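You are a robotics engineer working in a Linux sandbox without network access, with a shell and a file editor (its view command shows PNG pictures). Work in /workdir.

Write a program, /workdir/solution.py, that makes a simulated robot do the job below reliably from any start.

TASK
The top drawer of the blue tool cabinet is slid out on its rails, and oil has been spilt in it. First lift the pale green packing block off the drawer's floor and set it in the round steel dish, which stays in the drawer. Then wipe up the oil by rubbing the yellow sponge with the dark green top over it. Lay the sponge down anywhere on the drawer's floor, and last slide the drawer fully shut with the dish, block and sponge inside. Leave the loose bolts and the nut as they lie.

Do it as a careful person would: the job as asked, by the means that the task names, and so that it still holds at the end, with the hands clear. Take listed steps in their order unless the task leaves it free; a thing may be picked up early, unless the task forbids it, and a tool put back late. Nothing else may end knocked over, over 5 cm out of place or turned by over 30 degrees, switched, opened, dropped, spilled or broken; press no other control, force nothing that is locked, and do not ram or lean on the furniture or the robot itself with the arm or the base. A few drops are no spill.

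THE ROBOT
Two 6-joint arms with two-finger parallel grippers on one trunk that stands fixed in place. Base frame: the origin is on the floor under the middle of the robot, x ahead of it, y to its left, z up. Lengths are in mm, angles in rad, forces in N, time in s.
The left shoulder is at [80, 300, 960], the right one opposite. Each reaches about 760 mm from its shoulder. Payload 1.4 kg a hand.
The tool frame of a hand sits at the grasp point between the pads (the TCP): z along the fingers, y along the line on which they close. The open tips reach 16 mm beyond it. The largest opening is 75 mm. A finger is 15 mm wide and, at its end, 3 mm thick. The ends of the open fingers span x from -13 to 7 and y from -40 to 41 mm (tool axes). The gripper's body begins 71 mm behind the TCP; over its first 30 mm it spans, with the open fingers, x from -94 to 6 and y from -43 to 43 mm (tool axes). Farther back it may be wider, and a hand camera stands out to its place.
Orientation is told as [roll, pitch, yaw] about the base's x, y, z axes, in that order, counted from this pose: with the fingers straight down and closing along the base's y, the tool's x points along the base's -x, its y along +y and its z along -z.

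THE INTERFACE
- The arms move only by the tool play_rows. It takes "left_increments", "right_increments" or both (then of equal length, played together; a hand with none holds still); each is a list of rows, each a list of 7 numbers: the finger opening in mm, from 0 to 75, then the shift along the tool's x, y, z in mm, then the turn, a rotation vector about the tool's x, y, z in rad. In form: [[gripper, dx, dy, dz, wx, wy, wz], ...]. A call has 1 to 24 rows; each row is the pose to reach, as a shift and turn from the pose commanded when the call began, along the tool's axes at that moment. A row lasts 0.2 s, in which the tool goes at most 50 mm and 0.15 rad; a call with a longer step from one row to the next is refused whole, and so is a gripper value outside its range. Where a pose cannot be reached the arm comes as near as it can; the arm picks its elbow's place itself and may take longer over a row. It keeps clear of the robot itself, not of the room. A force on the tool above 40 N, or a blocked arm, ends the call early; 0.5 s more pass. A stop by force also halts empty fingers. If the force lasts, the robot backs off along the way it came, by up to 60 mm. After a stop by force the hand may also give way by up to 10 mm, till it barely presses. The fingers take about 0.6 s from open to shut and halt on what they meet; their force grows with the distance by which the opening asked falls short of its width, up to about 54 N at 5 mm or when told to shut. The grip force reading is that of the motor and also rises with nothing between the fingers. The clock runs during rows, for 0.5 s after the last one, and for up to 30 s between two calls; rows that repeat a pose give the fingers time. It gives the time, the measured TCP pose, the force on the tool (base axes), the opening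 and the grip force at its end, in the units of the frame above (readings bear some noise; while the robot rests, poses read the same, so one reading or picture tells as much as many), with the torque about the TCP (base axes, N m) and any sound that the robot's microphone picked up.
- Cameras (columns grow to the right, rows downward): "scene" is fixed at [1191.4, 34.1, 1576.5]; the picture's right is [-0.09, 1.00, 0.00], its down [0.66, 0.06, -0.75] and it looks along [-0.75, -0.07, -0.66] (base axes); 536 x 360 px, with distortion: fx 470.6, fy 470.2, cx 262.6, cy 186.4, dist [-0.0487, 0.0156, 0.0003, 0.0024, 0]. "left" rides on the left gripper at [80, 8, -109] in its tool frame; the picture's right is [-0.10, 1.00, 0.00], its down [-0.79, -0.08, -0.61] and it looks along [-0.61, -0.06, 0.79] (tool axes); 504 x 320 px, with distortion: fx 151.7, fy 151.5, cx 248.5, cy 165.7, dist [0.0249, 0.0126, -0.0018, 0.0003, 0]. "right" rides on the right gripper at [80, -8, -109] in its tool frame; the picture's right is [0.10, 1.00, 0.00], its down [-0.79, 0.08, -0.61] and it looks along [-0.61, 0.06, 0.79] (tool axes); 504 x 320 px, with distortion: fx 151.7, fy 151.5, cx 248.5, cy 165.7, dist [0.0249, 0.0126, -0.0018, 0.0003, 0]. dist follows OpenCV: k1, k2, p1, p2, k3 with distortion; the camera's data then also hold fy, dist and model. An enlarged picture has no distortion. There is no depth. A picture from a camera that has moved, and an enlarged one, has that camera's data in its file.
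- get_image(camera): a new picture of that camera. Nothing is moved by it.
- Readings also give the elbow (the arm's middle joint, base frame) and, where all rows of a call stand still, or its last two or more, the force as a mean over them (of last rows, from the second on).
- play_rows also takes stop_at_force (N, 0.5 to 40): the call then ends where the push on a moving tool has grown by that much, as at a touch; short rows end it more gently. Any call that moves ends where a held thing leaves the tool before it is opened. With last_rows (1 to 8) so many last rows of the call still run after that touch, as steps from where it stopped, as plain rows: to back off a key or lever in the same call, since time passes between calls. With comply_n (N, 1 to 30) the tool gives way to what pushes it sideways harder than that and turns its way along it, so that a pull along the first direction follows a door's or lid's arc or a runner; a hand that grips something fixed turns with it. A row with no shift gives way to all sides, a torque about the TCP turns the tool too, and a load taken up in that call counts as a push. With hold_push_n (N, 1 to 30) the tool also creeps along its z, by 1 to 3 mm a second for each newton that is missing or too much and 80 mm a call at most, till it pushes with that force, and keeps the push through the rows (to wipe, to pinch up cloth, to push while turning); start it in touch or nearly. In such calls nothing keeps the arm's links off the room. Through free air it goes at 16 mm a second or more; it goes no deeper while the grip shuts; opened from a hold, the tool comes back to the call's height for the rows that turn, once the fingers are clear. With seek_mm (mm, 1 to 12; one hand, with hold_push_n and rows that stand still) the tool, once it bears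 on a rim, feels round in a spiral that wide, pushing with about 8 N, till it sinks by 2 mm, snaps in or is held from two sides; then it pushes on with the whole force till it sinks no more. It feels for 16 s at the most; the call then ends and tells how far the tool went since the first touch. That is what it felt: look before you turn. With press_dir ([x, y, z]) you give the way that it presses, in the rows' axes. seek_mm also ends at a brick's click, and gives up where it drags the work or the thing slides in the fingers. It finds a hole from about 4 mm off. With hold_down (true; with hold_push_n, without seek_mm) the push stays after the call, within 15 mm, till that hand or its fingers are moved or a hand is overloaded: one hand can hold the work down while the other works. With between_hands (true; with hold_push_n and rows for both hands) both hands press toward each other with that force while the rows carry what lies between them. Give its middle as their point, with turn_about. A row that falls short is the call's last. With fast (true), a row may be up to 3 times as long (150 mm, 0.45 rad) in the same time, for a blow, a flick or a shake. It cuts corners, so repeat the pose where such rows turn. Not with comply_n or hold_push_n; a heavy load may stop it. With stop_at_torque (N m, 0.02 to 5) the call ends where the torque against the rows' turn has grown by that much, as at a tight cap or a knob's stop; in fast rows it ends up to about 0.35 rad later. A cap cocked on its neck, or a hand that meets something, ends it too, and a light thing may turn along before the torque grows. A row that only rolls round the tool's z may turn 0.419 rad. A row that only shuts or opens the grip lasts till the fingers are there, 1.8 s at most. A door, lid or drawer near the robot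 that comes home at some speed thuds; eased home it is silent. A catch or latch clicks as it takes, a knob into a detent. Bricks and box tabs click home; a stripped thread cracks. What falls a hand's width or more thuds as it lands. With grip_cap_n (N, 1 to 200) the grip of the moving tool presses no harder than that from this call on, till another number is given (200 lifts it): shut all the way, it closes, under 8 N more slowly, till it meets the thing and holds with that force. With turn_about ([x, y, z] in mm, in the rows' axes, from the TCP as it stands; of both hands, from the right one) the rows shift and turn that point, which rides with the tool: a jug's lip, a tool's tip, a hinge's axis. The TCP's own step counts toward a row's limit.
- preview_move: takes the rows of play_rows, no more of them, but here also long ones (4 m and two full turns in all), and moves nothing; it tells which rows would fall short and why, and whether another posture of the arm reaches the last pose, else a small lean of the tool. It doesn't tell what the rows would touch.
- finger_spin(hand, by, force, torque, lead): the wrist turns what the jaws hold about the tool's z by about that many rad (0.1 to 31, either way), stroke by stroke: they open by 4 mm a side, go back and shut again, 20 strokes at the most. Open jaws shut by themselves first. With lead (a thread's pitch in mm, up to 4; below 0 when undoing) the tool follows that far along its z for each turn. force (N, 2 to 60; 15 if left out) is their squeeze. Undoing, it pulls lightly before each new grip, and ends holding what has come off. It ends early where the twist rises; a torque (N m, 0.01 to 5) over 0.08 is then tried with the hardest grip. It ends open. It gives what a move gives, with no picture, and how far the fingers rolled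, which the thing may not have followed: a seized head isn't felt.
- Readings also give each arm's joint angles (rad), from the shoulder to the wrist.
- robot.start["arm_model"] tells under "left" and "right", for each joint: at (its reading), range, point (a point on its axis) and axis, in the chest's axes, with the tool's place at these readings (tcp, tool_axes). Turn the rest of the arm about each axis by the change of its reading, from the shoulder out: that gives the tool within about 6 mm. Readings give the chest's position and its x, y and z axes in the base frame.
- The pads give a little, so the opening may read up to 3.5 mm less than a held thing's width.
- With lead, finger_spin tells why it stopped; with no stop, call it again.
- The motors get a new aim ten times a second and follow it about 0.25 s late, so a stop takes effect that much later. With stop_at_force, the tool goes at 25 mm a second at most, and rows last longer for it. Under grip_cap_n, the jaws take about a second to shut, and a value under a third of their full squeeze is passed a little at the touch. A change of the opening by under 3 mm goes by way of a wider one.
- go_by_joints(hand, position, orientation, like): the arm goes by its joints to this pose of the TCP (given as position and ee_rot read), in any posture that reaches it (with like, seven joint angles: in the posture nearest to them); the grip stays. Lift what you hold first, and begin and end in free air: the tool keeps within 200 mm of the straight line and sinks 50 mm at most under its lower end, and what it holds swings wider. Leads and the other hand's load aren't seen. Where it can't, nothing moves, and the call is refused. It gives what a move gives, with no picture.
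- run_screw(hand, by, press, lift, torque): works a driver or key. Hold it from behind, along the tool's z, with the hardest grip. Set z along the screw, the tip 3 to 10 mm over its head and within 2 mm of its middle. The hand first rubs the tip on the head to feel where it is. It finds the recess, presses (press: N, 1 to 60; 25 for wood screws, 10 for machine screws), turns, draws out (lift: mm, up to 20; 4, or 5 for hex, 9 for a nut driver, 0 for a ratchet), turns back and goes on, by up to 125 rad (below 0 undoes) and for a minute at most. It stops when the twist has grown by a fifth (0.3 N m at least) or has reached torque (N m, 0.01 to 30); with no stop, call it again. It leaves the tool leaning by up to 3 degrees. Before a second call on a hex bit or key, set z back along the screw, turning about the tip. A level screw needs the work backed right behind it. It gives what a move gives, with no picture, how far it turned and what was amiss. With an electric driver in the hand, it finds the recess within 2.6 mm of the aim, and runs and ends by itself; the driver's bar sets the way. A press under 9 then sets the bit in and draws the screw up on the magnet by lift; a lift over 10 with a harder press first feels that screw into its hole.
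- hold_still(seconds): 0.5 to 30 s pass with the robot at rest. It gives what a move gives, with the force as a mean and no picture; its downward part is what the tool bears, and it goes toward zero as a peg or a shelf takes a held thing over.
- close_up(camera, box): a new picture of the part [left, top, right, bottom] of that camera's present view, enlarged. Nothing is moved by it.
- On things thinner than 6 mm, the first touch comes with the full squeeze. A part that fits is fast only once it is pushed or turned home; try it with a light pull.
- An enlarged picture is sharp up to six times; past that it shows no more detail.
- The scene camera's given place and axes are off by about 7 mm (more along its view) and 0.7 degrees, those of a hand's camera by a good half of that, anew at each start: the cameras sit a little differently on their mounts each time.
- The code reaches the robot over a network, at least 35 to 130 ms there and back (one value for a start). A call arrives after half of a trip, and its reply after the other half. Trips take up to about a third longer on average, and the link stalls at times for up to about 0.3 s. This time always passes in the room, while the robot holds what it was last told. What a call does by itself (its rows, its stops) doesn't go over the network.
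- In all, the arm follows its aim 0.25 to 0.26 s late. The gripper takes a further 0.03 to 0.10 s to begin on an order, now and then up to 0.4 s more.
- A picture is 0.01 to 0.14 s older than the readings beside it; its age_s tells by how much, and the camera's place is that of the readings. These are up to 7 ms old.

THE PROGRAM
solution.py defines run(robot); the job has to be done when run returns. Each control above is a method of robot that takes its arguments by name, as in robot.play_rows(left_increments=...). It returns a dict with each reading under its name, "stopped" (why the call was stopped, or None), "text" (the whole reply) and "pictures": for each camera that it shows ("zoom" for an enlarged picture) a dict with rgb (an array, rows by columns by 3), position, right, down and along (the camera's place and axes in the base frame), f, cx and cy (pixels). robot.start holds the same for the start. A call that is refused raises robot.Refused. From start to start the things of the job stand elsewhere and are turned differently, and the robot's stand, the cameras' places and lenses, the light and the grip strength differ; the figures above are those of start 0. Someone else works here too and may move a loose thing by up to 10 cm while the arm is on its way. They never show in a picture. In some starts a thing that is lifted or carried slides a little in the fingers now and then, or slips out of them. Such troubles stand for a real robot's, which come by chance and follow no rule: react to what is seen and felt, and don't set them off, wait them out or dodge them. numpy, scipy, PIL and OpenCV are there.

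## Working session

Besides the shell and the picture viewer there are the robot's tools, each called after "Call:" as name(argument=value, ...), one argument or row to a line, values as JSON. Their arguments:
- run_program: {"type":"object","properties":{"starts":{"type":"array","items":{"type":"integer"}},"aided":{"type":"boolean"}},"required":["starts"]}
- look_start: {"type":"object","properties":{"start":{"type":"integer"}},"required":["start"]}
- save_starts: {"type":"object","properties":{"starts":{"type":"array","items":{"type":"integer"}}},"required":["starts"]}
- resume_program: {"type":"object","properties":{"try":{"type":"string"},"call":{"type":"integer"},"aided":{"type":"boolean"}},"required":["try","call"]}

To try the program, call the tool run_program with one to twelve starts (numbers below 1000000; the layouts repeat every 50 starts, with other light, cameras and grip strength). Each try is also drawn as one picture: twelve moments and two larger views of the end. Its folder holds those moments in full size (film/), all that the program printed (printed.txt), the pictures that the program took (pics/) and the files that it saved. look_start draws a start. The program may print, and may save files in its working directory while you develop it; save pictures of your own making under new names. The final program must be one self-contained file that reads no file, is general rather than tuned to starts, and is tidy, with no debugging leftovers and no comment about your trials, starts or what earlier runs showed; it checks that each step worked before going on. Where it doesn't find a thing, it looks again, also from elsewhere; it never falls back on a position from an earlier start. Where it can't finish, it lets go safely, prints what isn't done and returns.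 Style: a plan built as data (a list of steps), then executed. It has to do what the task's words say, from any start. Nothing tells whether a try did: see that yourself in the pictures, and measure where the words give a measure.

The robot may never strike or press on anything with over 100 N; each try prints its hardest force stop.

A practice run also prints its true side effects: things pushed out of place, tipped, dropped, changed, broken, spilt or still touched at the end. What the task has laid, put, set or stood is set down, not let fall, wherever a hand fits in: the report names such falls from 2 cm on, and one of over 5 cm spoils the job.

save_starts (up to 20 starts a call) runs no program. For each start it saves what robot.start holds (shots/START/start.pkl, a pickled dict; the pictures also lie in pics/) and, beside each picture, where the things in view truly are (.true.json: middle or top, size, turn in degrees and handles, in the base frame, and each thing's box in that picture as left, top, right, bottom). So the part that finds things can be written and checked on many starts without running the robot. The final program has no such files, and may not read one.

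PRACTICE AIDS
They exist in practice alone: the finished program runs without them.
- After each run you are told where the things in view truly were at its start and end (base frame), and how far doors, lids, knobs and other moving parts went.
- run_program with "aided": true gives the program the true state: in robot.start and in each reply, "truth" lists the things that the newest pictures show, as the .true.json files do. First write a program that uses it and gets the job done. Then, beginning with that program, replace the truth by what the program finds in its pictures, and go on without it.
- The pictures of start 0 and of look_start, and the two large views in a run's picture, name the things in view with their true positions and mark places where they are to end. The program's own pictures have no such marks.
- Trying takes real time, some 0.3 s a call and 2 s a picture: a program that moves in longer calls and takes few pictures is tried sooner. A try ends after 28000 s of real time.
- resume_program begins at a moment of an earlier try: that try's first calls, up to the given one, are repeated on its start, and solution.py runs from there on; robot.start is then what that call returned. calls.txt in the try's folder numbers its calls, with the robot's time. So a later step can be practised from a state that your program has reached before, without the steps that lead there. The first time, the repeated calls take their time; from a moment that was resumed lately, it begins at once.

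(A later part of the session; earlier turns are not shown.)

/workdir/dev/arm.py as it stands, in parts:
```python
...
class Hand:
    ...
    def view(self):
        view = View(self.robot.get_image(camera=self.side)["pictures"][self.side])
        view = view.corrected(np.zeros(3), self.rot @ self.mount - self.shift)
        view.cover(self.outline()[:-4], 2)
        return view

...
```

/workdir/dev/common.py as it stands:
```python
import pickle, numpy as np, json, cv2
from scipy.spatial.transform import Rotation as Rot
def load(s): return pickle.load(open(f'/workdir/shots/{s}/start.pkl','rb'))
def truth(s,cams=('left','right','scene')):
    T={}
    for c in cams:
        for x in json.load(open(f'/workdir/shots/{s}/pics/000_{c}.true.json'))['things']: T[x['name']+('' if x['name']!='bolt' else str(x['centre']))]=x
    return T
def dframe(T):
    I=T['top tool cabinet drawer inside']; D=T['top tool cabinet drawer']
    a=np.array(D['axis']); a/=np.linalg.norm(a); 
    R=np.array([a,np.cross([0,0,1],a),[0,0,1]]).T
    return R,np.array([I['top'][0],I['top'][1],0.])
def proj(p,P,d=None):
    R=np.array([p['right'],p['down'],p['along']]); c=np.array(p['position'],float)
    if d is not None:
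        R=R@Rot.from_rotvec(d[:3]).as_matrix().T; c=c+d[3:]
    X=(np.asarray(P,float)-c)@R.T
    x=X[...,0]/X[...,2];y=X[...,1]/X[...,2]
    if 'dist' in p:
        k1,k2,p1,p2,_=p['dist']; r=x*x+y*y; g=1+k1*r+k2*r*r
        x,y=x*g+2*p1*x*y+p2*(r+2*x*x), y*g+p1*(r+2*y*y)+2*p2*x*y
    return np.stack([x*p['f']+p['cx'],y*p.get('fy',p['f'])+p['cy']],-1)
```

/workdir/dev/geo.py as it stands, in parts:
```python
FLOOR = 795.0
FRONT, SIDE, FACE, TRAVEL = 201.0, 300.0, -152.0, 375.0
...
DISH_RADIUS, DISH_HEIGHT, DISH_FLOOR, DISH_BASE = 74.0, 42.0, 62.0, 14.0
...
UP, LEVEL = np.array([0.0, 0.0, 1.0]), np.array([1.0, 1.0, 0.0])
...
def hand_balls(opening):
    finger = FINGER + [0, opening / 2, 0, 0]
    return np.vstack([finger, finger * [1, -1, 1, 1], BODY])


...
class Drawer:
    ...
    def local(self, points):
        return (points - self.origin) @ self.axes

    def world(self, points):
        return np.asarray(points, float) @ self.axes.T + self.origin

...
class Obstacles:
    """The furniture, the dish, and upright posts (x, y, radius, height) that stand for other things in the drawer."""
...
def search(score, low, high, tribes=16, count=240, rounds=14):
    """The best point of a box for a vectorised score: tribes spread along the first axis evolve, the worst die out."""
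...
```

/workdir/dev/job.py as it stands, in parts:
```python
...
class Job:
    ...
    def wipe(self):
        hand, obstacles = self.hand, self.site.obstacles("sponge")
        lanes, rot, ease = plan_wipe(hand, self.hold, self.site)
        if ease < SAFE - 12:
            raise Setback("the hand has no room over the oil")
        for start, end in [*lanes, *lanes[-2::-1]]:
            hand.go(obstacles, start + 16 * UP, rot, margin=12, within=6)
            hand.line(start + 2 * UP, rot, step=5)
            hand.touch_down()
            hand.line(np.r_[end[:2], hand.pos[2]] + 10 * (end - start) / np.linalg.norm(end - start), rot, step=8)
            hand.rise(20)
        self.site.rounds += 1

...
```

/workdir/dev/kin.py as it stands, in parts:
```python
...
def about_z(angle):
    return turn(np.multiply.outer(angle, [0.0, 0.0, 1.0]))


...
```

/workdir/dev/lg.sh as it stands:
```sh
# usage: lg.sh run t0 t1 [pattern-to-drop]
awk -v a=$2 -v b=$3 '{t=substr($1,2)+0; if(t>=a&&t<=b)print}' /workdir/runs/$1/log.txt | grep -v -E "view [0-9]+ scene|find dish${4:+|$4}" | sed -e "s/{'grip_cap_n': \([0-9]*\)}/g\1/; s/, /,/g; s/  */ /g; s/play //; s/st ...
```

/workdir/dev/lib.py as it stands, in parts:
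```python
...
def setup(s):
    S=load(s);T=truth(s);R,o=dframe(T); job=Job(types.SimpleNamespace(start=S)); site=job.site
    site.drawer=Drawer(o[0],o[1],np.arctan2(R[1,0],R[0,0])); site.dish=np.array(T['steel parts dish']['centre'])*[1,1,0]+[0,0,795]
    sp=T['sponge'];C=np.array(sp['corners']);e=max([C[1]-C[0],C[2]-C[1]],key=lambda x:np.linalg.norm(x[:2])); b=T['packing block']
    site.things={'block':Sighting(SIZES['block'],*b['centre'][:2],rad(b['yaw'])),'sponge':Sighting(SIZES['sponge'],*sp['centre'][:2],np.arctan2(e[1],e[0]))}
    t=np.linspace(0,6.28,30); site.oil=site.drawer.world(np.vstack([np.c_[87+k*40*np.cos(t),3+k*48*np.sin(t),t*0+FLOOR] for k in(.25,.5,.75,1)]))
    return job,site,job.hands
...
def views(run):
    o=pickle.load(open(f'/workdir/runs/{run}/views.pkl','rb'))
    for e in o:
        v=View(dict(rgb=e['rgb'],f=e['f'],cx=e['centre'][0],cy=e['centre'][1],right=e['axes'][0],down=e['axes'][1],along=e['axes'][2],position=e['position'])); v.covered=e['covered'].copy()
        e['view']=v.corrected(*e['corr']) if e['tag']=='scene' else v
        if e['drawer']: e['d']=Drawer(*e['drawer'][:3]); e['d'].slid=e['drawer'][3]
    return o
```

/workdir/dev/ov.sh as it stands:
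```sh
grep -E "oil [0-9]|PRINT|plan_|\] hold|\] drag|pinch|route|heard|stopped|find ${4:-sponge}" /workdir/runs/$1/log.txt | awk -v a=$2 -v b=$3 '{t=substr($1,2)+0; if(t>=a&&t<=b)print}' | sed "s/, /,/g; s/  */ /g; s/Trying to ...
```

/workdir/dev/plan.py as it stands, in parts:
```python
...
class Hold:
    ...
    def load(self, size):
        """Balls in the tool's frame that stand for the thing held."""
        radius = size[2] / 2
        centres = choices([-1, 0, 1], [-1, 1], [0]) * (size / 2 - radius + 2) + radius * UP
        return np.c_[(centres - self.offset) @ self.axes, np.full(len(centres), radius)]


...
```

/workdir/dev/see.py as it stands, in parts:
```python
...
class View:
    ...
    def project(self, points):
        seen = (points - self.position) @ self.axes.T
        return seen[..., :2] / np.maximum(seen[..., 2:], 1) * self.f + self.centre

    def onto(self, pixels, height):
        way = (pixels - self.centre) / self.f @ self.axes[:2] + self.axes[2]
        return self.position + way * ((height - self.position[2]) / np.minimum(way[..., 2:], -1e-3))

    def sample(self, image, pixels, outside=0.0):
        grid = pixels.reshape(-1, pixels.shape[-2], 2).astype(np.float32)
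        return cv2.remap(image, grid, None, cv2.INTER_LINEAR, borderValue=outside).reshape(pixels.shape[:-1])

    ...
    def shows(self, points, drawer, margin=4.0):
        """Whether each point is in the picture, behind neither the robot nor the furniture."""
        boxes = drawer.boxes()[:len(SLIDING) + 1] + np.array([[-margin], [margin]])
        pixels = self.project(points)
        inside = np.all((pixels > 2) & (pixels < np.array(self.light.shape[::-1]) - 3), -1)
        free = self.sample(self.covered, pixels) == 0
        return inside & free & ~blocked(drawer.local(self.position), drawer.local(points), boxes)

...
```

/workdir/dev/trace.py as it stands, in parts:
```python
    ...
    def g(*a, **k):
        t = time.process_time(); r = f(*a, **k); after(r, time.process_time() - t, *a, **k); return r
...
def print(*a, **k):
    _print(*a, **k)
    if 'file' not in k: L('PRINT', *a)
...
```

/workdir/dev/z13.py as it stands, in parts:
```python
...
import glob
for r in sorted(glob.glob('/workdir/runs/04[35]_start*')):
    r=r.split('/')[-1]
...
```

View /workdir/dev/v.png

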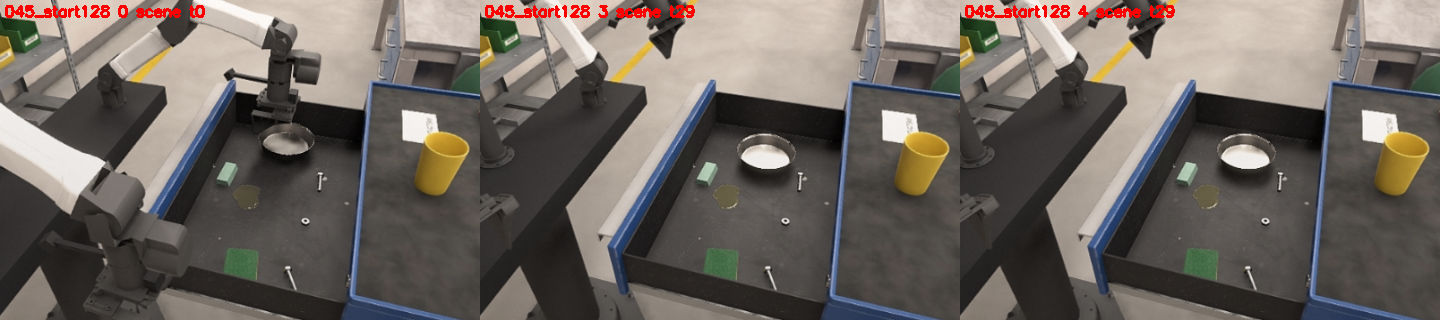

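```bash
cd /workdir/dev; ls ../runs/043_start87 ../runs/045_start134 | head -20; grep "find dish" ../runs/043_start87/log.txt | tr '\n' ' ' | sed 's/find dish//g; s/, 0\]/]/g; s/  */ /g'; echo; sh lg.sh 045_start111 325 400 | cut -c1-70; python - <<'E'
from lib import *
for run,dish,t in (('045_start111',(44,-208),None),('045_start100',(94,-201),None),('043_start62',(94,-213),None)):
    V=views(run); d=V[-2]['d']; d.slid=0; M=pickle.load(open(f'/workdir/runs/{run}/moves.pkl','rb')); D=d.world([*dish,FLOOR]); ob=Obstacles(d,D); sh=None
    import re
    log=open(f'/workdir/runs/{run}/log.txt').read().split('\n'); tw=[int(l[1:l.index(']')]) for l in log if 'plan_wipe' in l][0]
    shs=[eval(l[l.rindex('['):]) for l in log if 'register left' in l and int(l[1:l.index(']')])<=tw][-1]
    out=[]
    for m in M:
        t=float(re.search(r't: ([\d.]+)',m['text']).group(1))
        if m['side']=='left' and tw<t<tw+170:
            p,R=m['after']; p=p-shs; B=hand_balls(45.); P=p+B[:,:3]@R.T; g=np.hypot(np.maximum(np.hypot(*(P-D)[:,:2].T)-74,0),np.maximum(P[:,2]-FLOOR-42,0))-B[:,3]
            if g.min()<22: out.append(f"{t:.0f} {d.local(p)[:2].round().astype(int).tolist()} gap {g.min():.0f} ball {B[g.argmin(),:3].astype(int).tolist()} z {P[g.argmin(),2]-FLOOR:.0f}")
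    print(run,shs,'zdir',(R[:,2]@d.axes).round(2),'xdir',(R[:,0]@d.axes).round(2),*out[:8],sep='\n  ')
E
```

```text
../runs/043_start87:
calls.txt
film
film.png
log.txt
moves.pkl
pics
printed.txt
solution.py
views.pkl

../runs/045_start134:
calls.txt
film
film.png
log.txt
moves.pkl
pics
printed.txt
solution.py
[24] [107, -214] [24] [107, -214] [83] [35, -174] [122] [36, -176] [141] [35, -174] [141] [35, -174] [254] [37, -172] [350] [34, -173] [480] [34, -173] [514] [34, -173] [543] [34, -173] [572] [35, -174] [603] [34, -173] [630] [34, -173] [659] [34, -173] [687] [34, -173] [721] [34, -173] 
[325] l 6 g8 [37,-47,25] err [-1,2,0] w 51.5 F [6,0,2] 
[326] l 2 [38,-48,26] err [0,0,-7] w 51.5 F [4,-1,0] 
[327] l 2 [40,-51,28] err [3,-3,-6] w 51.2 F [-7,2,-2] 
[328] l 2 [37,-49,37] err [0,-1,1] w 51.2 F [2,-1,-1] 
[329] l 1 [38,-48,40] err [0,0,-4] w 51.2 F [-4,1,-1] 
[329] plan_wipe 5 [50,36,27] [106,-78,27] tilt 44 roll 7 ease 3.7
[331] l 10 [48,37,60] err [-2,2,17] w 51.2 F [-10,6,0] 
[333] l 4 [47,37,46] err [-3,1,3] w 51.2 F [-14,7,1] 
[334] l 4 [50,37,32] err [0,1,3] w 51.2 F [-4,2,1] 
[336] l 7 push [50,38,32] err [0,1,0] w 51.2 F [6,-2,5] 
[340] l 16 [46,-66,32] err [-4,18,0] w 48.2 F [3,0,2] 
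[341] l 2 [47,-72,32] err [1,-5,-8] w 48.2 F [5,-1,-2] 
[342] l 2 [47,-72,32] err [1,-6,-8] w 48.2 F [0,1,-2] 
[343] l 2 [46,-72,33] err [0,-6,-7] w 48.2 F [5,-1,-2] 
[344] l 2 [47,-71,35] err [1,-5,-6] w 48.2 F [0,0,-3] 
[345] l 2 [46,-66,45] err [0,0,1] w 48.2 F [5,-2,-1] 
[346] l 2 [47,-67,51] err [1,0,-1] w 48.2 F [-4,2,-3] 
[349] l 12 [63,37,59] err [-1,0,16] w 48.2 F [-13,7,-2] 
[351] l 4 [63,40,44] err [0,2,0] w 48.2 F [-11,6,0] 
[352] l 3 [64,42,33] err [0,4,4] w 48.2 F [5,-2,1] 
[354] l 7 push [64,42,33] err [0,1,-1] w 48.2 F [3,-1,5] 
[358] l 17 [56,-64,39] err [-7,25,6] w 48.2 F [12,-5,-2] 
[359] l 2 [56,-66,39] err [-1,-3,-8] w 48.2 F [5,-3,-3] 
[360] l 2 [63,-81,31] err [7,-18,-16] w 48.2 F [1,-1,-2] 
[361] l 3 [58,-71,37] err [2,-8,-2] w 48.2 F [-4,2,1] 
[362] l 2 [58,-67,40] err [2,-3,-5] w 48.2 F [0,1,0] 
[363] l 2 [56,-64,44] err [0,0,-3] w 48.2 F [-1,0,-2] 
[364] l 2 [56,-62,54] err [0,2,1] w 48.2 F [2,-1,-2] 
[365] l 1 [57,-65,56] err [0,-1,-3] w 48.2 F [0,-1,-3] 
[368] l 12 [77,41,59] err [-1,3,16] w 48.2 F [-14,8,0] 
[369] l 4 [76,39,49] err [-1,2,6] w 48.2 F [-12,7,0] 
[371] l 5 [77,39,33] err [0,2,4] w 48.2 F [-3,3,2] 
[373] l 7 push [77,41,32] err [0,1,-1] w 48.2 F [3,-2,6] 
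[377] l 17 [72,-64,35] err [-6,24,3] w 48.2 F [6,-2,-1] 
[378] l 2 [72,-69,36] err [0,-5,-7] w 48.2 F [6,-2,-3] 
[379] l 2 [71,-70,36] err [-1,-6,-7] w 48.2 F [5,-1,-1] 
[380] l 2 [75,-77,34] err [3,-13,-11] w 48.2 F [3,-1,-2] 
[381] l 3 [75,-72,36] err [3,-8,-6] w 48.2 F [0,0,-1] 
[382] l 2 [73,-68,40] err [1,-4,-4] w 48.2 F [2,-1,-2] 
[383] l 2 [72,-62,47] err [0,2,0] w 48.2 F [1,-1,-2] 
[384] l 2 [72,-62,57] err [0,2,2] w 48.2 F [-1,0,-2] 
[387] l 11 [91,42,62] err [0,4,19] w 48.2 F [-13,8,-1] 
[388] l 4 [91,37,44] err [0,-1,1] w 48.2 F [1,-2,0] 
[389] l 3 [92,40,34] err [0,2,5] w 48.2 F [-8,6,1] 
[391] l 7 push [91,43,33] err [0,3,-1] w 48.2 F [-3,1,5] 
[395] l 17 [88,-62,36] err [-4,26,3] w 44.2 F [4,-2,-2] 
[396] l 2 [86,-72,35] err [-2,-9,-9] w 44.2 F [4,-2,-3] 
[397] l 2 [86,-71,35] err [-2,-9,-8] w 44.2 F [0,2,-2] 
[398] l 2 [86,-70,37] err [-1,-7,-6] w 44.2 F [8,-2,-2] 
[399] l 2 [88,-67,39] err [0,-5,-6] w 44.2 F [4,-1,-2] 
[400] l 2 [93,-63,44] err [5,-1,-3] w 44.2 F [-1,0,-2] 
045_start111
  [9.9, -2.0, 0.0]
  zdir
  [ 0.23  0.65 -0.72]
  xdir
  [-0.41 -0.61 -0.68]
  340 [46, -66] gap -11 ball [86, 0, -120] z 52
  341 [47, -72] gap -8 ball [86, 0, -120] z 55
  342 [47, -72] gap -7 ball [86, 0, -120] z 56
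  343 [46, -72] gap -5 ball [86, 0, -120] z 58
  344 [47, -71] gap -4 ball [86, 0, -120] z 59
  345 [46, -66] gap 1 ball [86, 0, -120] z 64
  346 [47, -67] gap 7 ball [86, 0, -120] z 70
  358 [56, -63] gap -7 ball [86, 0, -120] z 56
045_start100
  [6.4, -3.8, 0.0]
  zdir
  [-0.41  0.58 -0.7 ]
  xdir
  [ 0.28 -0.65 -0.71]
  307 [54, -30] gap -10 ball [86, 0, -120] z 53
  308 [57, -47] gap -7 ball [86, 0, -120] z 56
  310 [56, -45] gap -8 ball [86, 0, -120] z 55
  311 [55, -33] gap -12 ball [86, 0, -120] z 51
  312 [54, -29] gap -6 ball [86, 0, -120] z 57
  313 [54, -32] gap -5 ball [86, 0, -120] z 58
  314 [54, -31] gap -2 ball [86, 0, -120] z 61
  315 [54, -29] gap 5 ball [86, 0, -120] z 68
043_start62
  [-12.3, -9.1, 0.0]
  zdir
  [-0.94 -0.1  -0.32]
  xdir
  [ 0.32  0.01 -0.95]
  317 [61, -17] gap -15 ball [86, 0, -120] z 48
  318 [63, -17] gap -9 ball [86, 0, -120] z 54
  319 [63, -17] gap 3 ball [86, 0, -120] z 66
  332 [81, -9] gap -14 ball [86, 0, -120] z 49
  333 [76, -11] gap -8 ball [86, 0, -120] z 55
  334 [76, -16] gap 10 ball [86, 0, -120] z 73
  348 [97, -8] gap -14 ball [86, 0, -120] z 49
  349 [97, -8] gap -12 ball [86, 0, -120] z 51
```

```bash
cd /workdir/dev; sh ov.sh 045_start134 0 1400 block | cut -c1-100 | tr '\n' ';' | cut -c1-5000
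```

```text
[29] find block ([133,-51] -44);[29] find block ([134,-51] -45);[29] oil 1018 ([47,-50],[111,50]);[29] hold? left [14,0,18] tilt 40 roll 0 ease -63.0;[29] route 3.4s;[29] drag right [-6,10,34] tilt 33 roll 18 ease 11.3;[54] find block ([145,-50] -47);[58] find block ([134,-47] -50);[60] find block ([134,-51] -50);[90] find block ([138,-46] -46);[90] oil 1873 ([-3,-106],[111,54]);[90] hold? left [10,0,18] tilt 26 roll 0 ease -62.5;[90] route 3.4s;[90] drag right [-3,-3,32] tilt 33 roll 16 ease 14.9;[114] find block ([136,-50] -47);[120] find block ([138,-45] -46);[164] find block ([86,129] -44);[164] oil 2026 ([-3,-106],[111,54]);[164] hold? left [-6,0,18] tilt 26 roll 0 ease -19.5;[164] route 3.7s;[164] drag right [2,5,31] tilt 0 roll 0 ease 15.0;[186] find block ([84,132] -47);[190] find block ([86,130] -47);[215] find block ([37,118] -46);[215] oil 2053 ([-3,-108],[111,54]);[215] hold! left [6,0,17] tilt 43 roll 0 ease 15.0;[232] find block ([34,140] -47);[239] find block ([33,125] -47);[243] find block ([39,117] -47);[262] plan_block_place [82,-227,36] tilt 49 roll -3 ease 15.0;[293] find block None;[293] plan_survey [47,30,92] tilt 18 roll 0 ease 45.0;[307] find block None;[307] plan_survey [63,-144,117] tilt 35 roll 22 ease 45.0;[327] find block ([42,-258] 63);[327] find block ([44,-256] 62);[327] oil 2053 ([-7,-108],[107,54]);[327] hold? left [-16,0,17] tilt 49 roll 0 ease -100.8;[327] route 2.5s;[327] drag left [-24,0,30] tilt 35 roll -34 ease -9.7;[327] PRINT : no hand can move the block from where it lies;[327] find block None;[327] plan_survey [47,30,92] tilt 18 roll 0 ease 45.0;[358] find block None;[358] plan_survey [64,-137,119] tilt 35 roll 22 ease 45.0;[377] find block ([45,-255] 63);[377] find block ([44,-256] 62);[377] oil 2053 ([-7,-108],[107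,54]);[377] hold? left [-16,0,17] tilt 49 roll 0 ease -100.7;[377] route 2.2s;[377] drag left [-23,0,30] tilt 35 roll -34 ease -9.8;[377] PRINT : no hand can move the block from where it lies;[377] find block None;[377] plan_survey [47,30,92] tilt 18 roll 0 ease 45.0;[407] find block None;[407] plan_survey [64,-153,117] tilt 35 roll 24 ease 45.0;[426] find block ([48,-235] 69);[426] find block ([50,-236] 67);[426] oil 2053 ([-7,-108],[107,54]);[426] hold? left [-16,0,17] tilt 49 roll 0 ease -68.5;[426] route 2.4s;[426] drag left [-13,13,30] tilt 33 roll 33 ease 5.2;[448] find block None;[448] PRINT : the hand's camera doesn't show the block;[459] find block None;[459] plan_survey [47,30,92] tilt 18 roll 0 ease 45.0;[473] find block None;[473] plan_survey [64,-153,117] tilt 35 roll 24 ease 45.0;[492] find block None;[492] plan_survey [34,179,93] tilt 16 roll -1 ease 45.0;[506] find block None;[506] PRINT : the block is not to be seen;[506] find block None;[506] plan_survey [47,30,92] tilt 18 roll 0 ease 45.0;[522] find block None;[522] plan_survey [63,-144,117] tilt 35 roll 22 ease 45.0;[541] find block ([44,-258] 59);[541] find block ([45,-255] 58);[541] oil 2053 ([-7,-108],[107,54]);[541] hold? left [-16,0,17] tilt 49 roll 0 ease -63.8;[541] route 2.5s;[541] drag left [-24,-2,30] tilt 35 roll -34 ease -8.4;[541] PRINT : no hand can move the block from where it lies;[541] find block None;[541] plan_survey [47,30,92] tilt 18 roll 0 ease 45.0;[570] find block None;[570] plan_survey [63,-148,118] tilt 34 roll 25 ease 44.9;[588] find block ([49,-239] 59);[588] find block ([52,-235] 60);[588] oil 2053 ([-7,-108],[107,54]);[588] hold? left [16,0,17] tilt 49 roll 0 ease -28.8;[588] route 2.5s;[588] drag left [16,-13,31] tilt 33 roll 32 ease 5.0;[611] find block ([32,-240] 57);[626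] play l 4 [61,-234,83] err [-11,-6,28] w 45.0 F [-10,4,-1]  4 (left hand): the arm was blocked ;[626] PRINT :  4 (left hand): the arm was blocked (hand on something outside); ;[640] find block None;[640] plan_survey [47,30,92] tilt 18 roll 0 ease 45.0;[655] find block None;[655] plan_survey [60,-137,120] tilt 37 roll 30 ease 45.0;[674] find block ([48,-240] 64);[674] find block ([44,-248] 55);[674] find block None;[674] oil 2345 ([-34,-138],[113,54]);[674] hold? right [-22,-1,26] tilt 49 roll 7 ease -48.6;[674] route 0.7s;[674] drag right [-15,6,35] tilt 0 roll 0 ease 15.0;[732] find block None;[732] oil 2463 ([-36,-158],[113,54]);[732] hold? right [-22,-1,26] tilt 49 roll 7 ease -36.8;[732] route 0.3s;[732] drag right [-16,2,35] tilt 0 roll -0 ease 15.0;[788] find block None;[788] oil 2541 ([-89,-158],[115,54]);[788] route 0.0s;[788] drag right [-7,10,38] tilt 18 roll 3 ease 15.0;[846] find block None;[846] route 0.0s;[846] drag right [-15,12,35] tilt 43 roll -0 ease 15.0;[899] find block None;[899] route 0.0s;[899] drag right [-20,16,37] tilt 53 roll -11 ease 15.0;[958] find block None;[958] route 0.0s;[958] drag right [-6,3,40] tilt 57 roll -26 ease 15.0;[985] PRINT : the sponge no longer lies as it did;[999] find block None;[999] oil 2724 ([-89,-158],[115,54]);[999] hold? right [-22,1,26] tilt 49 roll -7 ease -277.1;[999] route 0.2s;[999] drag right [-6,-3,40] tilt 57 roll 26 ea
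```

```bash
cd /workdir/dev; grep -E "view [0-9]+|find dish" ../runs/045_start134/log.txt | head -60 | tr '\n' ' ' | sed 's/  */ /g; s/, 0\]/]/g' | cut -c1-1500; python - <<'E'
from lib import *
V=views('045_start134'); S=[i for i,e in enumerate(V) if e['tag']=='scene']
ims=[]
for i in (S[2],S[3],S[6]):
    e=V[i]; v=e['view']; im=e['rgb'].copy(); d=e['d']
    im=cv2.resize(im,None,fx=2,fy=2,interpolation=cv2.INTER_CUBIC)
    for c,col in (((62,-192),(0,255,0)),((77,-234),(255,0,0))):
        P=d.world([*c,FLOOR+42])+about_z(np.arange(24)*np.pi/12)[:,:,0]*74
        for p in v.project(P)*2: cv2.circle(im,tuple(p.astype(int)),1,col,-1)
    c=(v.project(d.world([50,-60,FLOOR]))*2).astype(int); x0=max(c[0]-300,0); y0=max(c[1]-220,0)
    ims.append(cv2.copyMakeBorder(im[y0:y0+440,x0:x0+600],0,440,0,600,0)[:440,:600]); print(i,e['t'])
cv2.imwrite('v.png',np.hstack(ims)[...,::-1])
E
```

```text
[0] view 0 scene [12] view 1 left [26] view 2 right [29] view 3 scene [29] view 4 scene [29] find dish [76, -234] [29] view 5 scene [29] find dish [77, -234] [54] view 6 right [58] view 7 right [60] view 8 right [90] view 9 scene [90] find dish [77, -234] [114] view 10 right [120] view 11 right [164] view 12 scene [164] find dish [77, -234] [186] view 13 right [190] view 14 right [215] view 15 scene [215] find dish [76, -234] [232] view 16 left [239] view 17 left [243] view 18 left [272] view 19 left [272] find dish None [272] view 20 scene [272] find dish [72, -247] [293] view 21 scene [293] find dish [55, -190] [299] view 22 right [315] view 23 left [327] view 24 scene [327] find dish [55, -189] [349] view 25 right [366] view 26 left [377] view 27 scene [377] find dish [54, -190] [397] view 28 right [414] view 29 left [448] view 30 left [459] view 31 scene [459] find dish [54, -190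] [465] view 32 right [481] view 33 left [496] view 34 right [506] view 35 scene [506] find dish [55, -190] [512] view 36 right [530] view 37 left [541] view 38 scene [541] find dish [54, -189] [562] view 39 right [577] view 40 left [611] view 41 left [640] view 42 scene [640] find dish [73, -238] [646] view 43 right [662] view 44 left [674] view 45 scene 
4 28.9
5 28.9
15 215.1
```

View /workdir/dev/v.png

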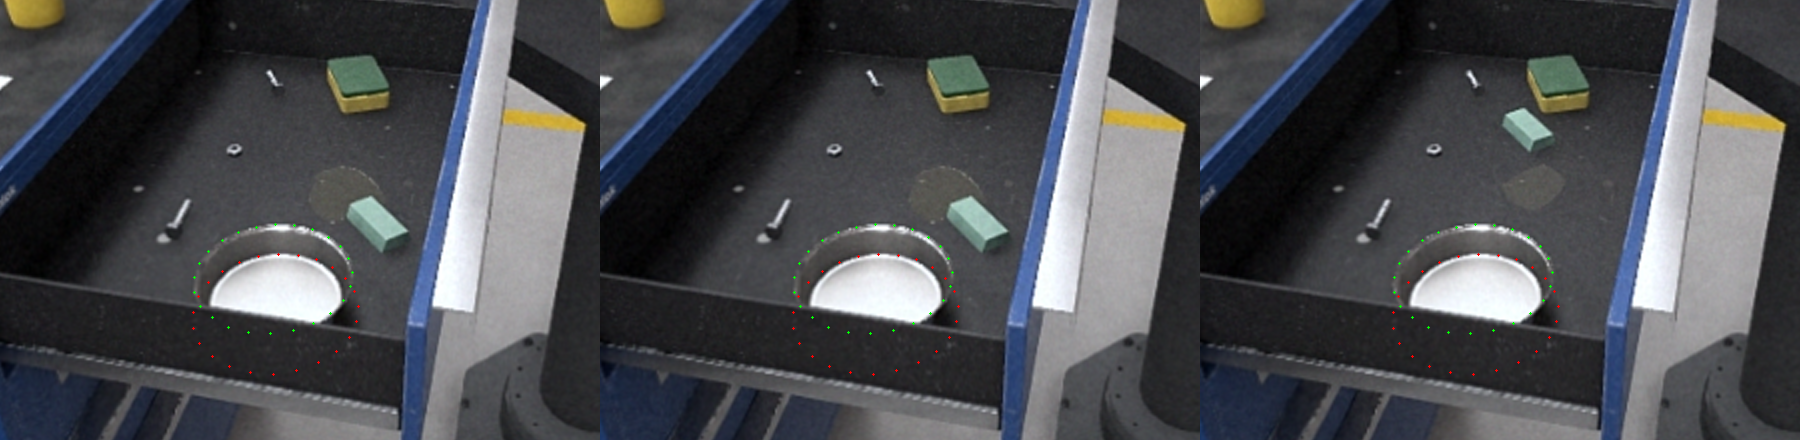

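```bash
cd /workdir/dev; cat > z14.py <<'E'
from lib import *
import glob
def make(wi,R2,H2):
  def fd(view, drawer, near=None, reach=130):
    shade = np.log(cv2.GaussianBlur(view.light, (0, 0), 1) + 25)
    spokes = about_z(np.arange(60) * np.pi / 30)[:, :, 0]
    def edge(centres, radius, height, width):
        rim = centres[:, None] + radius * spokes + height * UP
        shown = view.shows(rim, drawer)
        if height < DISH_HEIGHT:
            shown &= np.linalg.norm((view.onto(view.project(rim), FLOOR + DISH_HEIGHT) - centres[:, None]) * LEVEL, axis=-1) < DISH_RADIUS - 6
        ring = np.array([view.sample(shade, view.project(rim + k * width * spokes)) for k in (-1, 0, 1)])
        slide = width * np.cross(UP, spokes)
        along = np.abs(view.sample(shade, view.project(rim + slide)) - view.sample(shade, view.project(rim - slide)))
        e = np.clip((np.abs(np.diff(ring, axis=0)).sum(0) - along) / 0.25, 0, 1)
        return (e * shown).sum(1) / np.maximum(shown.sum(1), 30 if height==DISH_HEIGHT else 20)
    def mesh(us, vs): return np.stack(np.meshgrid(us, vs, [0.0]), -1).reshape(-1, 3)
    centres = drawer.world(mesh(np.arange(FACE + 50, FRONT - 55, 4), np.arange(55 - SIDE, SIDE - 55, 4)) + FLOOR * UP)
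    if near is not None: centres = centres[np.linalg.norm(centres - near, axis=1) < reach]
    s=edge(centres,73,42,5); k=np.argsort(-s)[:150]; centres=centres[k]; s=s[k]+wi*edge(centres,R2,H2,5)
    centres = centres[s.argmax()] + mesh(np.arange(-5, 6), np.arange(-5, 6))
    s=edge(centres,73,42,4); i=edge(centres,R2,H2,4); b=(s+wi*i).argmax()
    return centres[b],s[b],i[b]
  return fd
data=[]
for r in sorted(glob.glob('/workdir/runs/04[35]_start*')):
    r=r.split('/')[-1]
    try: V=views(r)
    except Exception: continue
    s=int(r.split('start')[1]); job,site,H=setup(s%50); T=site.drawer.local(site.dish)
    if s==128: T=np.array([22,-154,795.])
    S=[e for e in V if e['tag']=='scene' and e['drawer'] and e['t']<(60 if s==87 else 290)][2:]
    for e in S[:1]+S[-1:]+(S[1:-1] if s in(134,) else []): data.append((r,'s',e['view'],e['d'],T,None))
    log=open(f'/workdir/runs/{r}/log.txt').read().split('\n')
    for a,b in zip(log,log[1:]):
        if 'find dish' in b and 'view' in a and 'scene' not in a and s not in(87,):
            e=V[int(a.split()[2])]; data.append((r,'h',e['view'],e['d'],T,e['dish']))
print(len(data))
for wi,R2,H2 in eval(sys.argv[1]):
    f=make(wi,R2,H2); o={'s':[],'h':[]}; bad=[]
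    for r,k,v,d,T,near in data:
        c,s,i=f(v,d,near); err=np.linalg.norm((d.local(c)-T)[:2]); o[k].append((err,s,i))
        if err>(10 if k=='s' else 25) or s<0.6: bad.append((r[9:],k,round(err),round(float(s),2),round(float(i),2)))
    print(wi,R2,H2,{k:np.round([np.median(np.array(x),0),np.percentile(np.array(x),10,axis=0)],2).tolist() for k,x in o.items()},bad,flush=True)
E
export OMP_NUM_THREADS=1; python z14.py '[(0,62,14),(0.4,62,14),(0.4,62,8)]' & python z14.py '[(0.4,59,14),(0.4,65,14),(0.4,60,5)]'; wait
```

```text
67
0 62 14 {'s': [[3.21, 0.85, 0.72], [1.36, 0.74, 0.23]], 'h': [[7.76, 0.85, 0.76], [3.53, 0.56, 0.03]]} [('53', 'h', 26, 0.99, 0.83), ('53', 'h', 30, 0.92, 0.6), ('84', 'h', 63, 0.56, 0.01), ('127', 's', 17, 0.92, 0.72), ('127', 'h', 23, 0.59, 0.16), ('134', 's', 44, 0.82, 0.07), ('134', 's', 56, 0.68, 0.0), ('134', 's', 44, 0.83, 0.06), ('134', 's', 44, 0.82, 0.05), ('134', 's', 44, 0.82, 0.06), ('134', 'h', 23, 0.54, 0.16), ('135', 'h', 68, 0.54, 0.01)]
67
0.4 59 14 {'s': [[3.73, 0.83, 0.73], [1.55, 0.72, 0.47]], 'h': [[8.9, 0.81, 0.72], [2.82, 0.54, 0.12]]} [('53', 'h', 27, 0.97, 0.69), ('53', 'h', 29, 0.92, 0.6), ('84', 'h', 63, 0.56, 0.0), ('127', 's', 16, 0.92, 0.7), ('127', 'h', 17, 0.59, 0.13), ('127', 'h', 24, 0.53, 0.22), ('134', 's', 56, 0.68, 0.0), ('134', 'h', 23, 0.54, 0.16), ('135', 'h', 68, 0.54, 0.01)]
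0.4 62 14 {'s': [[3.0, 0.85, 0.86], [1.33, 0.72, 0.5]], 'h': [[7.82, 0.85, 0.79], [2.83, 0.54, 0.07]]} [('53', 'h', 26, 0.99, 0.83), ('53', 'h', 30, 0.9, 0.76), ('84', 'h', 63, 0.56, 0.01), ('127', 's', 17, 0.92, 0.72), ('127', 'h', 24, 0.54, 0.33), ('134', 's', 56, 0.68, 0.0), ('134', 'h', 23, 0.54, 0.16), ('135', 'h', 69, 0.54, 0.01)]
0.4 65 14 {'s': [[2.59, 0.84, 0.83], [1.01, 0.71, 0.49]], 'h': [[8.31, 0.84, 0.86], [3.53, 0.56, 0.09]]} [('53', 'h', 27, 0.98, 0.9), ('53', 'h', 30, 0.9, 0.92), ('84', 'h', 63, 0.56, 0.0), ('127', 's', 17, 0.92, 0.54), ('127', 'h', 21, 0.58, 0.28), ('134', 's', 56, 0.68, 0.02), ('134', 'h', 20, 0.53, 0.19), ('135', 'h', 68, 0.54, 0.01)]
0.4 62 8 {'s': [[4.12, 0.83, 0.7], [1.79, 0.71, 0.32]], 'h': [[9.81, 0.82, 0.67], [3.51, 0.54, 0.07]]} [('53', 'h', 29, 0.94, 0.69), ('53', 'h', 30, 0.91, 0.54), ('78', 's', 12, 0.64, 0.82), ('84', 'h', 63, 0.56, 0.0), ('100', 's', 11, 0.8, 0.84), ('111', 's', 12, 0.67, 0.47), ('127', 's', 16, 0.92, 0.74), ('127', 'h', 21, 0.58, 0.1), ('127', 'h', 98, 0.43, 0.4), ('134', 's', 56, 0.68, 0.0), ('134', 'h', 23, 0.54, 0.08), ('135', 'h', 68, 0.54, 0.0)]
0.4 60 5 {'s': [[4.28, 0.84, 0.5], [0.93, 0.65, 0.2]], 'h': [[10.0, 0.82, 0.44], [2.83, 0.56, 0.05]]} [('53', 'h', 33, 0.91, 0.59), ('53', 'h', 29, 0.92, 0.44), ('78', 's', 14, 0.64, 0.66), ('84', 'h', 63, 0.56, 0.0), ('100', 's', 12, 0.79, 0.71), ('111', 's', 15, 0.65, 0.42), ('127', 's', 17, 0.92, 0.64), ('127', 'h', 21, 0.58, 0.09), ('128', 's', 10, 0.59, 0.82), ('134', 's', 56, 0.68, 0.0), ('134', 'h', 22, 0.54, 0.05), ('135', 'h', 68, 0.54, 0.0), ('148', 's', 16, 0.72, 0.87)]
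```

```bash
cd /workdir/dev; sh ov.sh 045_start104 300 1400 sponge | cut -c1-100 | grep -v "find sponge None" | tr '\n' ';' | cut -c1-4200; echo; for s in 100 102 104; do grep -B9 "held thing left" ../runs/045_start$s/log.txt | grep -E "play l|plan_" | sed -e "s/{'grip_cap_n': \([0-9]*\)}/g\1/; s/, /,/g; s/  */ /g; s/play l//; s/F .*//; s/err [^w]*//" | tr '\n' ';'; echo; done
```

```text
[326] find sponge ([72,117] 80);[326] oil 2667 ([13,-76],[133,40]);[326] route 0.0s;[326] drag right [-10,10,36] tilt 52 roll 6 ease 15.0;[350] find sponge ([63,120] 82);[355] find sponge ([74,122] 82);[360] find sponge ([70,117] 82);[400] find sponge ([50,15] 89);[400] route 0.0s;[400] drag right [0,0,41] tilt 44 roll 22 ease 15.0;[413] find sponge ([52,14] 90);[416] find sponge ([50,16] 90);[445] play r 5 push [33,-73,40] err [-12,-9,12] w 29.9 F [2,1,1]  5 (right hand): the arm was blocke;[445] PRINT :  5 (right hand): the arm was blocked; ;[459] find sponge ([38,-74] 89);[459] oil 2736 ([13,-76],[133,58]);[459] route 0.0s;[459] drag left [27,3,37] tilt 53 roll 11 ease 15.0;[483] find sponge ([36,-74] -88);[486] find sponge ([38,-74] -88);[520] find sponge ([34,-3] 79);[520] route 0.0s;[520] drag right [1,-2,41] tilt 44 roll 22 ease 12.0;[534] find sponge ([33,-4] 79);[537] find sponge ([36,-1] 79);[569] play r 5 push [32,-71,40] err [-12,-7,11] w 29.9 F [2,2,0]  5 (right hand): the arm was blocke;[569] PRINT :  5 (right hand): the arm was blocked; ;[584] find sponge ([38,-71] 66);[584] oil 2765 ([13,-76],[133,58]);[584] route 0.0s;[584] drag right [12,12,40] tilt 42 roll 17 ease 15.0;[610] find sponge ([41,-70] 68);[615] find sponge ([37,-68] 68);[617] find sponge ([39,-72] 68);[656] find sponge ([34,26] 70);[656] route 0.0s;[656] drag right [-6,0,41] tilt 45 roll 20 ease 9.5;[674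] find sponge ([30,23] 70);[678] find sponge ([33,25] 71);[730] find sponge ([25,-59] 54);[730] route 0.1s;[730] drag left [-6,1,38] tilt 40 roll -10 ease 14.0;[751] find sponge ([26,-59] 57);[754] find sponge ([23,-58] 56);[791] find sponge ([-1,-162] 52);[791] route 0.1s;[791] find sponge ([-1,-162] 52);[791] oil 728 ([75,-68],[101,58]);[791] hold? right [-14,-1,29] tilt 18 roll -7 ease -278.7;[791] route 3.7s;[791] drag left [11,4,40] tilt 16 roll -12 ease 15.0;[827] find sponge ([-1,-163] 51);[830] find sponge ([0,-163] 51);[863] find sponge ([71,-107] 56);[863] oil 645 ([75,-68],[103,58]);[863] hold? left [22,1,26] tilt 49 roll 7 ease -28.2;[863] route 2.9s;[863] drag left [14,10,36] tilt 36 roll -1 ease 15.0;[896] find sponge ([69,-104] 57);[899] find sponge ([66,-106] 54);[901] find sponge ([67,-103] 44);[904] find sponge ([74,-107] 55);[931] find sponge ([71,-70] 62);[931] oil 541 ([77,-68],[101,58]);[931] hold? right [-2,1,28] tilt 33 roll 7 ease -221.9;[931] route 2.2s;[931] drag left [13,-12,39] tilt 40 roll -11 ease 14.9;[967] find sponge ([78,-73] 63);[974] find sponge ([70,-70] 63);[1012] find sponge ([158,-120] 70);[1012] oil 386 ([75,-12],[101,58]);[1012] hold? right [14,1,29] tilt 28 roll -7 ease -59.2;[1012] route 3.5s;[1012] drag left [10,4,39] tilt 41 roll -13 ease 10.2;[1047] find sponge ([168,-94] 69);[1051] find sponge ([157,-126] 69);[1056] find sponge ([157,-116] 68);[1059] find sponge ([147,-143] 71);[1059] PRINT : the sponge no longer lies as it did;[1071] find sponge ([158,-119] 71);[1071] oil 378 ([77,-12],[101,58]);[1071] pinch left [9,-8,36] tilt 33 roll -22 ease 9.7;[1080] find sponge ([146,-145] 70);[1085] find sponge ([164,-104] 71);[1088] find sponge ([160,-121] 70);[1120] plan_aside [1,-84,36] tilt 33 roll -22 ease 11.7;[1152] find sponge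 ([12,-66] -57);[1152] oil 397 ([75,-12],[101,58]);[1152] hold? left [-6,-1,26] tilt 49 roll 7 ease -8.4;[1152] route 3.4s;[1152] drag left [7,11,36] tilt 51 roll 4 ease 15.0;[1184] find sponge ([10,-74] -57);[1192] find sponge ([10,-68] -58);[1197] find sponge ([13,-63] -56);[1233] find sponge ([64,-117] -59);[1233] oil 390 ([75,-12],[101,58]);[1233] hold! right [-14,-1,28] tilt 33 roll 7 ease 14.3;[1253] find sponge ([69,-109] -59);[1273] plan_wipe 2 [87,-13,28] [103,-27,28] tilt 33 roll 7 ease 1.6;[1319] plan_aside [36,-124,28] tilt 33 roll 7 ease 9.3;[1347] find sponge ([19,-114] -33);[1347] oil 15 ([85,54],[101,58]);[1347] find sponge ([19,-113] -33);[1347] plan_push left [268,-205,125] tilt 53 roll -5 tilt 53 roll -5 ease 20.0;[1384] play l 4 [-107,-219,120] err [-3,-5,3] w 0.0 F [-10,-1,-2] heard: click ;[1396] PRINT The job is done.;

[144]  2 [31,-92,21] w 38.6 ;[145]  2 [31,-93,22] w 38.6 ;[147]  2 [30,-89,24] w 38.6 ;[148]  2 [29,-88,25] w 38.6 ;[149]  2 [31,-88,29] w 38.6 ;[150]  2 [30,-86,36] w 38.6 ;[152]  2 [29,-85,51] w 38.6 ;[152] plan_block_place 0.5s [94,-205,33] tilt 23 roll -0 ease 15.0;[155]  12 [92,-202,79] w 26.7 ;[156]  1 [91,-204,78] w 16.4 ;
[121]  7 push [129,-90,16] w 54.1 ;[124]  6 g20 [130,-91,16] w 38.5 ;[125]  2 [130,-91,16] w 38.5 ;[126]  2 [130,-90,17] w 38.5 ;[127]  2 [133,-89,21] w 38.5 ;[128]  2 [131,-90,22] w 38.5 ;[130]  2 [131,-91,30] w 38.5 ;[132]  2 [131,-91,41] w 38.5 ;[132] plan_block_place 0.5s [93,-218,38] tilt 42 roll -4 ease 15.0;[134]  14 [106,-134,88] w 20.5 ;[182]  7 push [122,-90,17] w 53.8 ;[185]  6 g20 [123,-91,16] w 38.5 ;[186]  2 [123,-91,17] w 38.5 ;[187]  2 [126,-91,20] w 38.5 ;[188]  2 [125,-88,21] w 38.5 ;[190]  2 [124,-91,24] w 38.5 ;[191]  2 [122,-91,33] w 38.5 ;[192]  2 [124,-90,39] w 38.5 ;[192] plan_block_place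 0.5s [89,-218,32] tilt 44 roll -1 ease 15.0;[194]  14 [116,-94,65] w 26.5 ;
[229]  7 push [-3,-162,14] w 53.7 ;[233]  6 g20 [-4,-160,14] w 38.8 ;[234]  2 [-4,-160,14] w 38.8 ;[234]  2 [-2,-164,16] w 38.8 ;[236]  2 [-3,-162,18] w 38.8 ;[236]  2 [-3,-162,18] w 38.8 ;[237]  2 [-4,-160,24] w 38.8 ;[238]  2 [-4,-158,37] w 39.3 ;[238] plan_block_place 0.4s [110,-226,35] tilt 10 roll 1 ease 15.0;[240]  14 [-5,-158,40] w 18.0 ;
```

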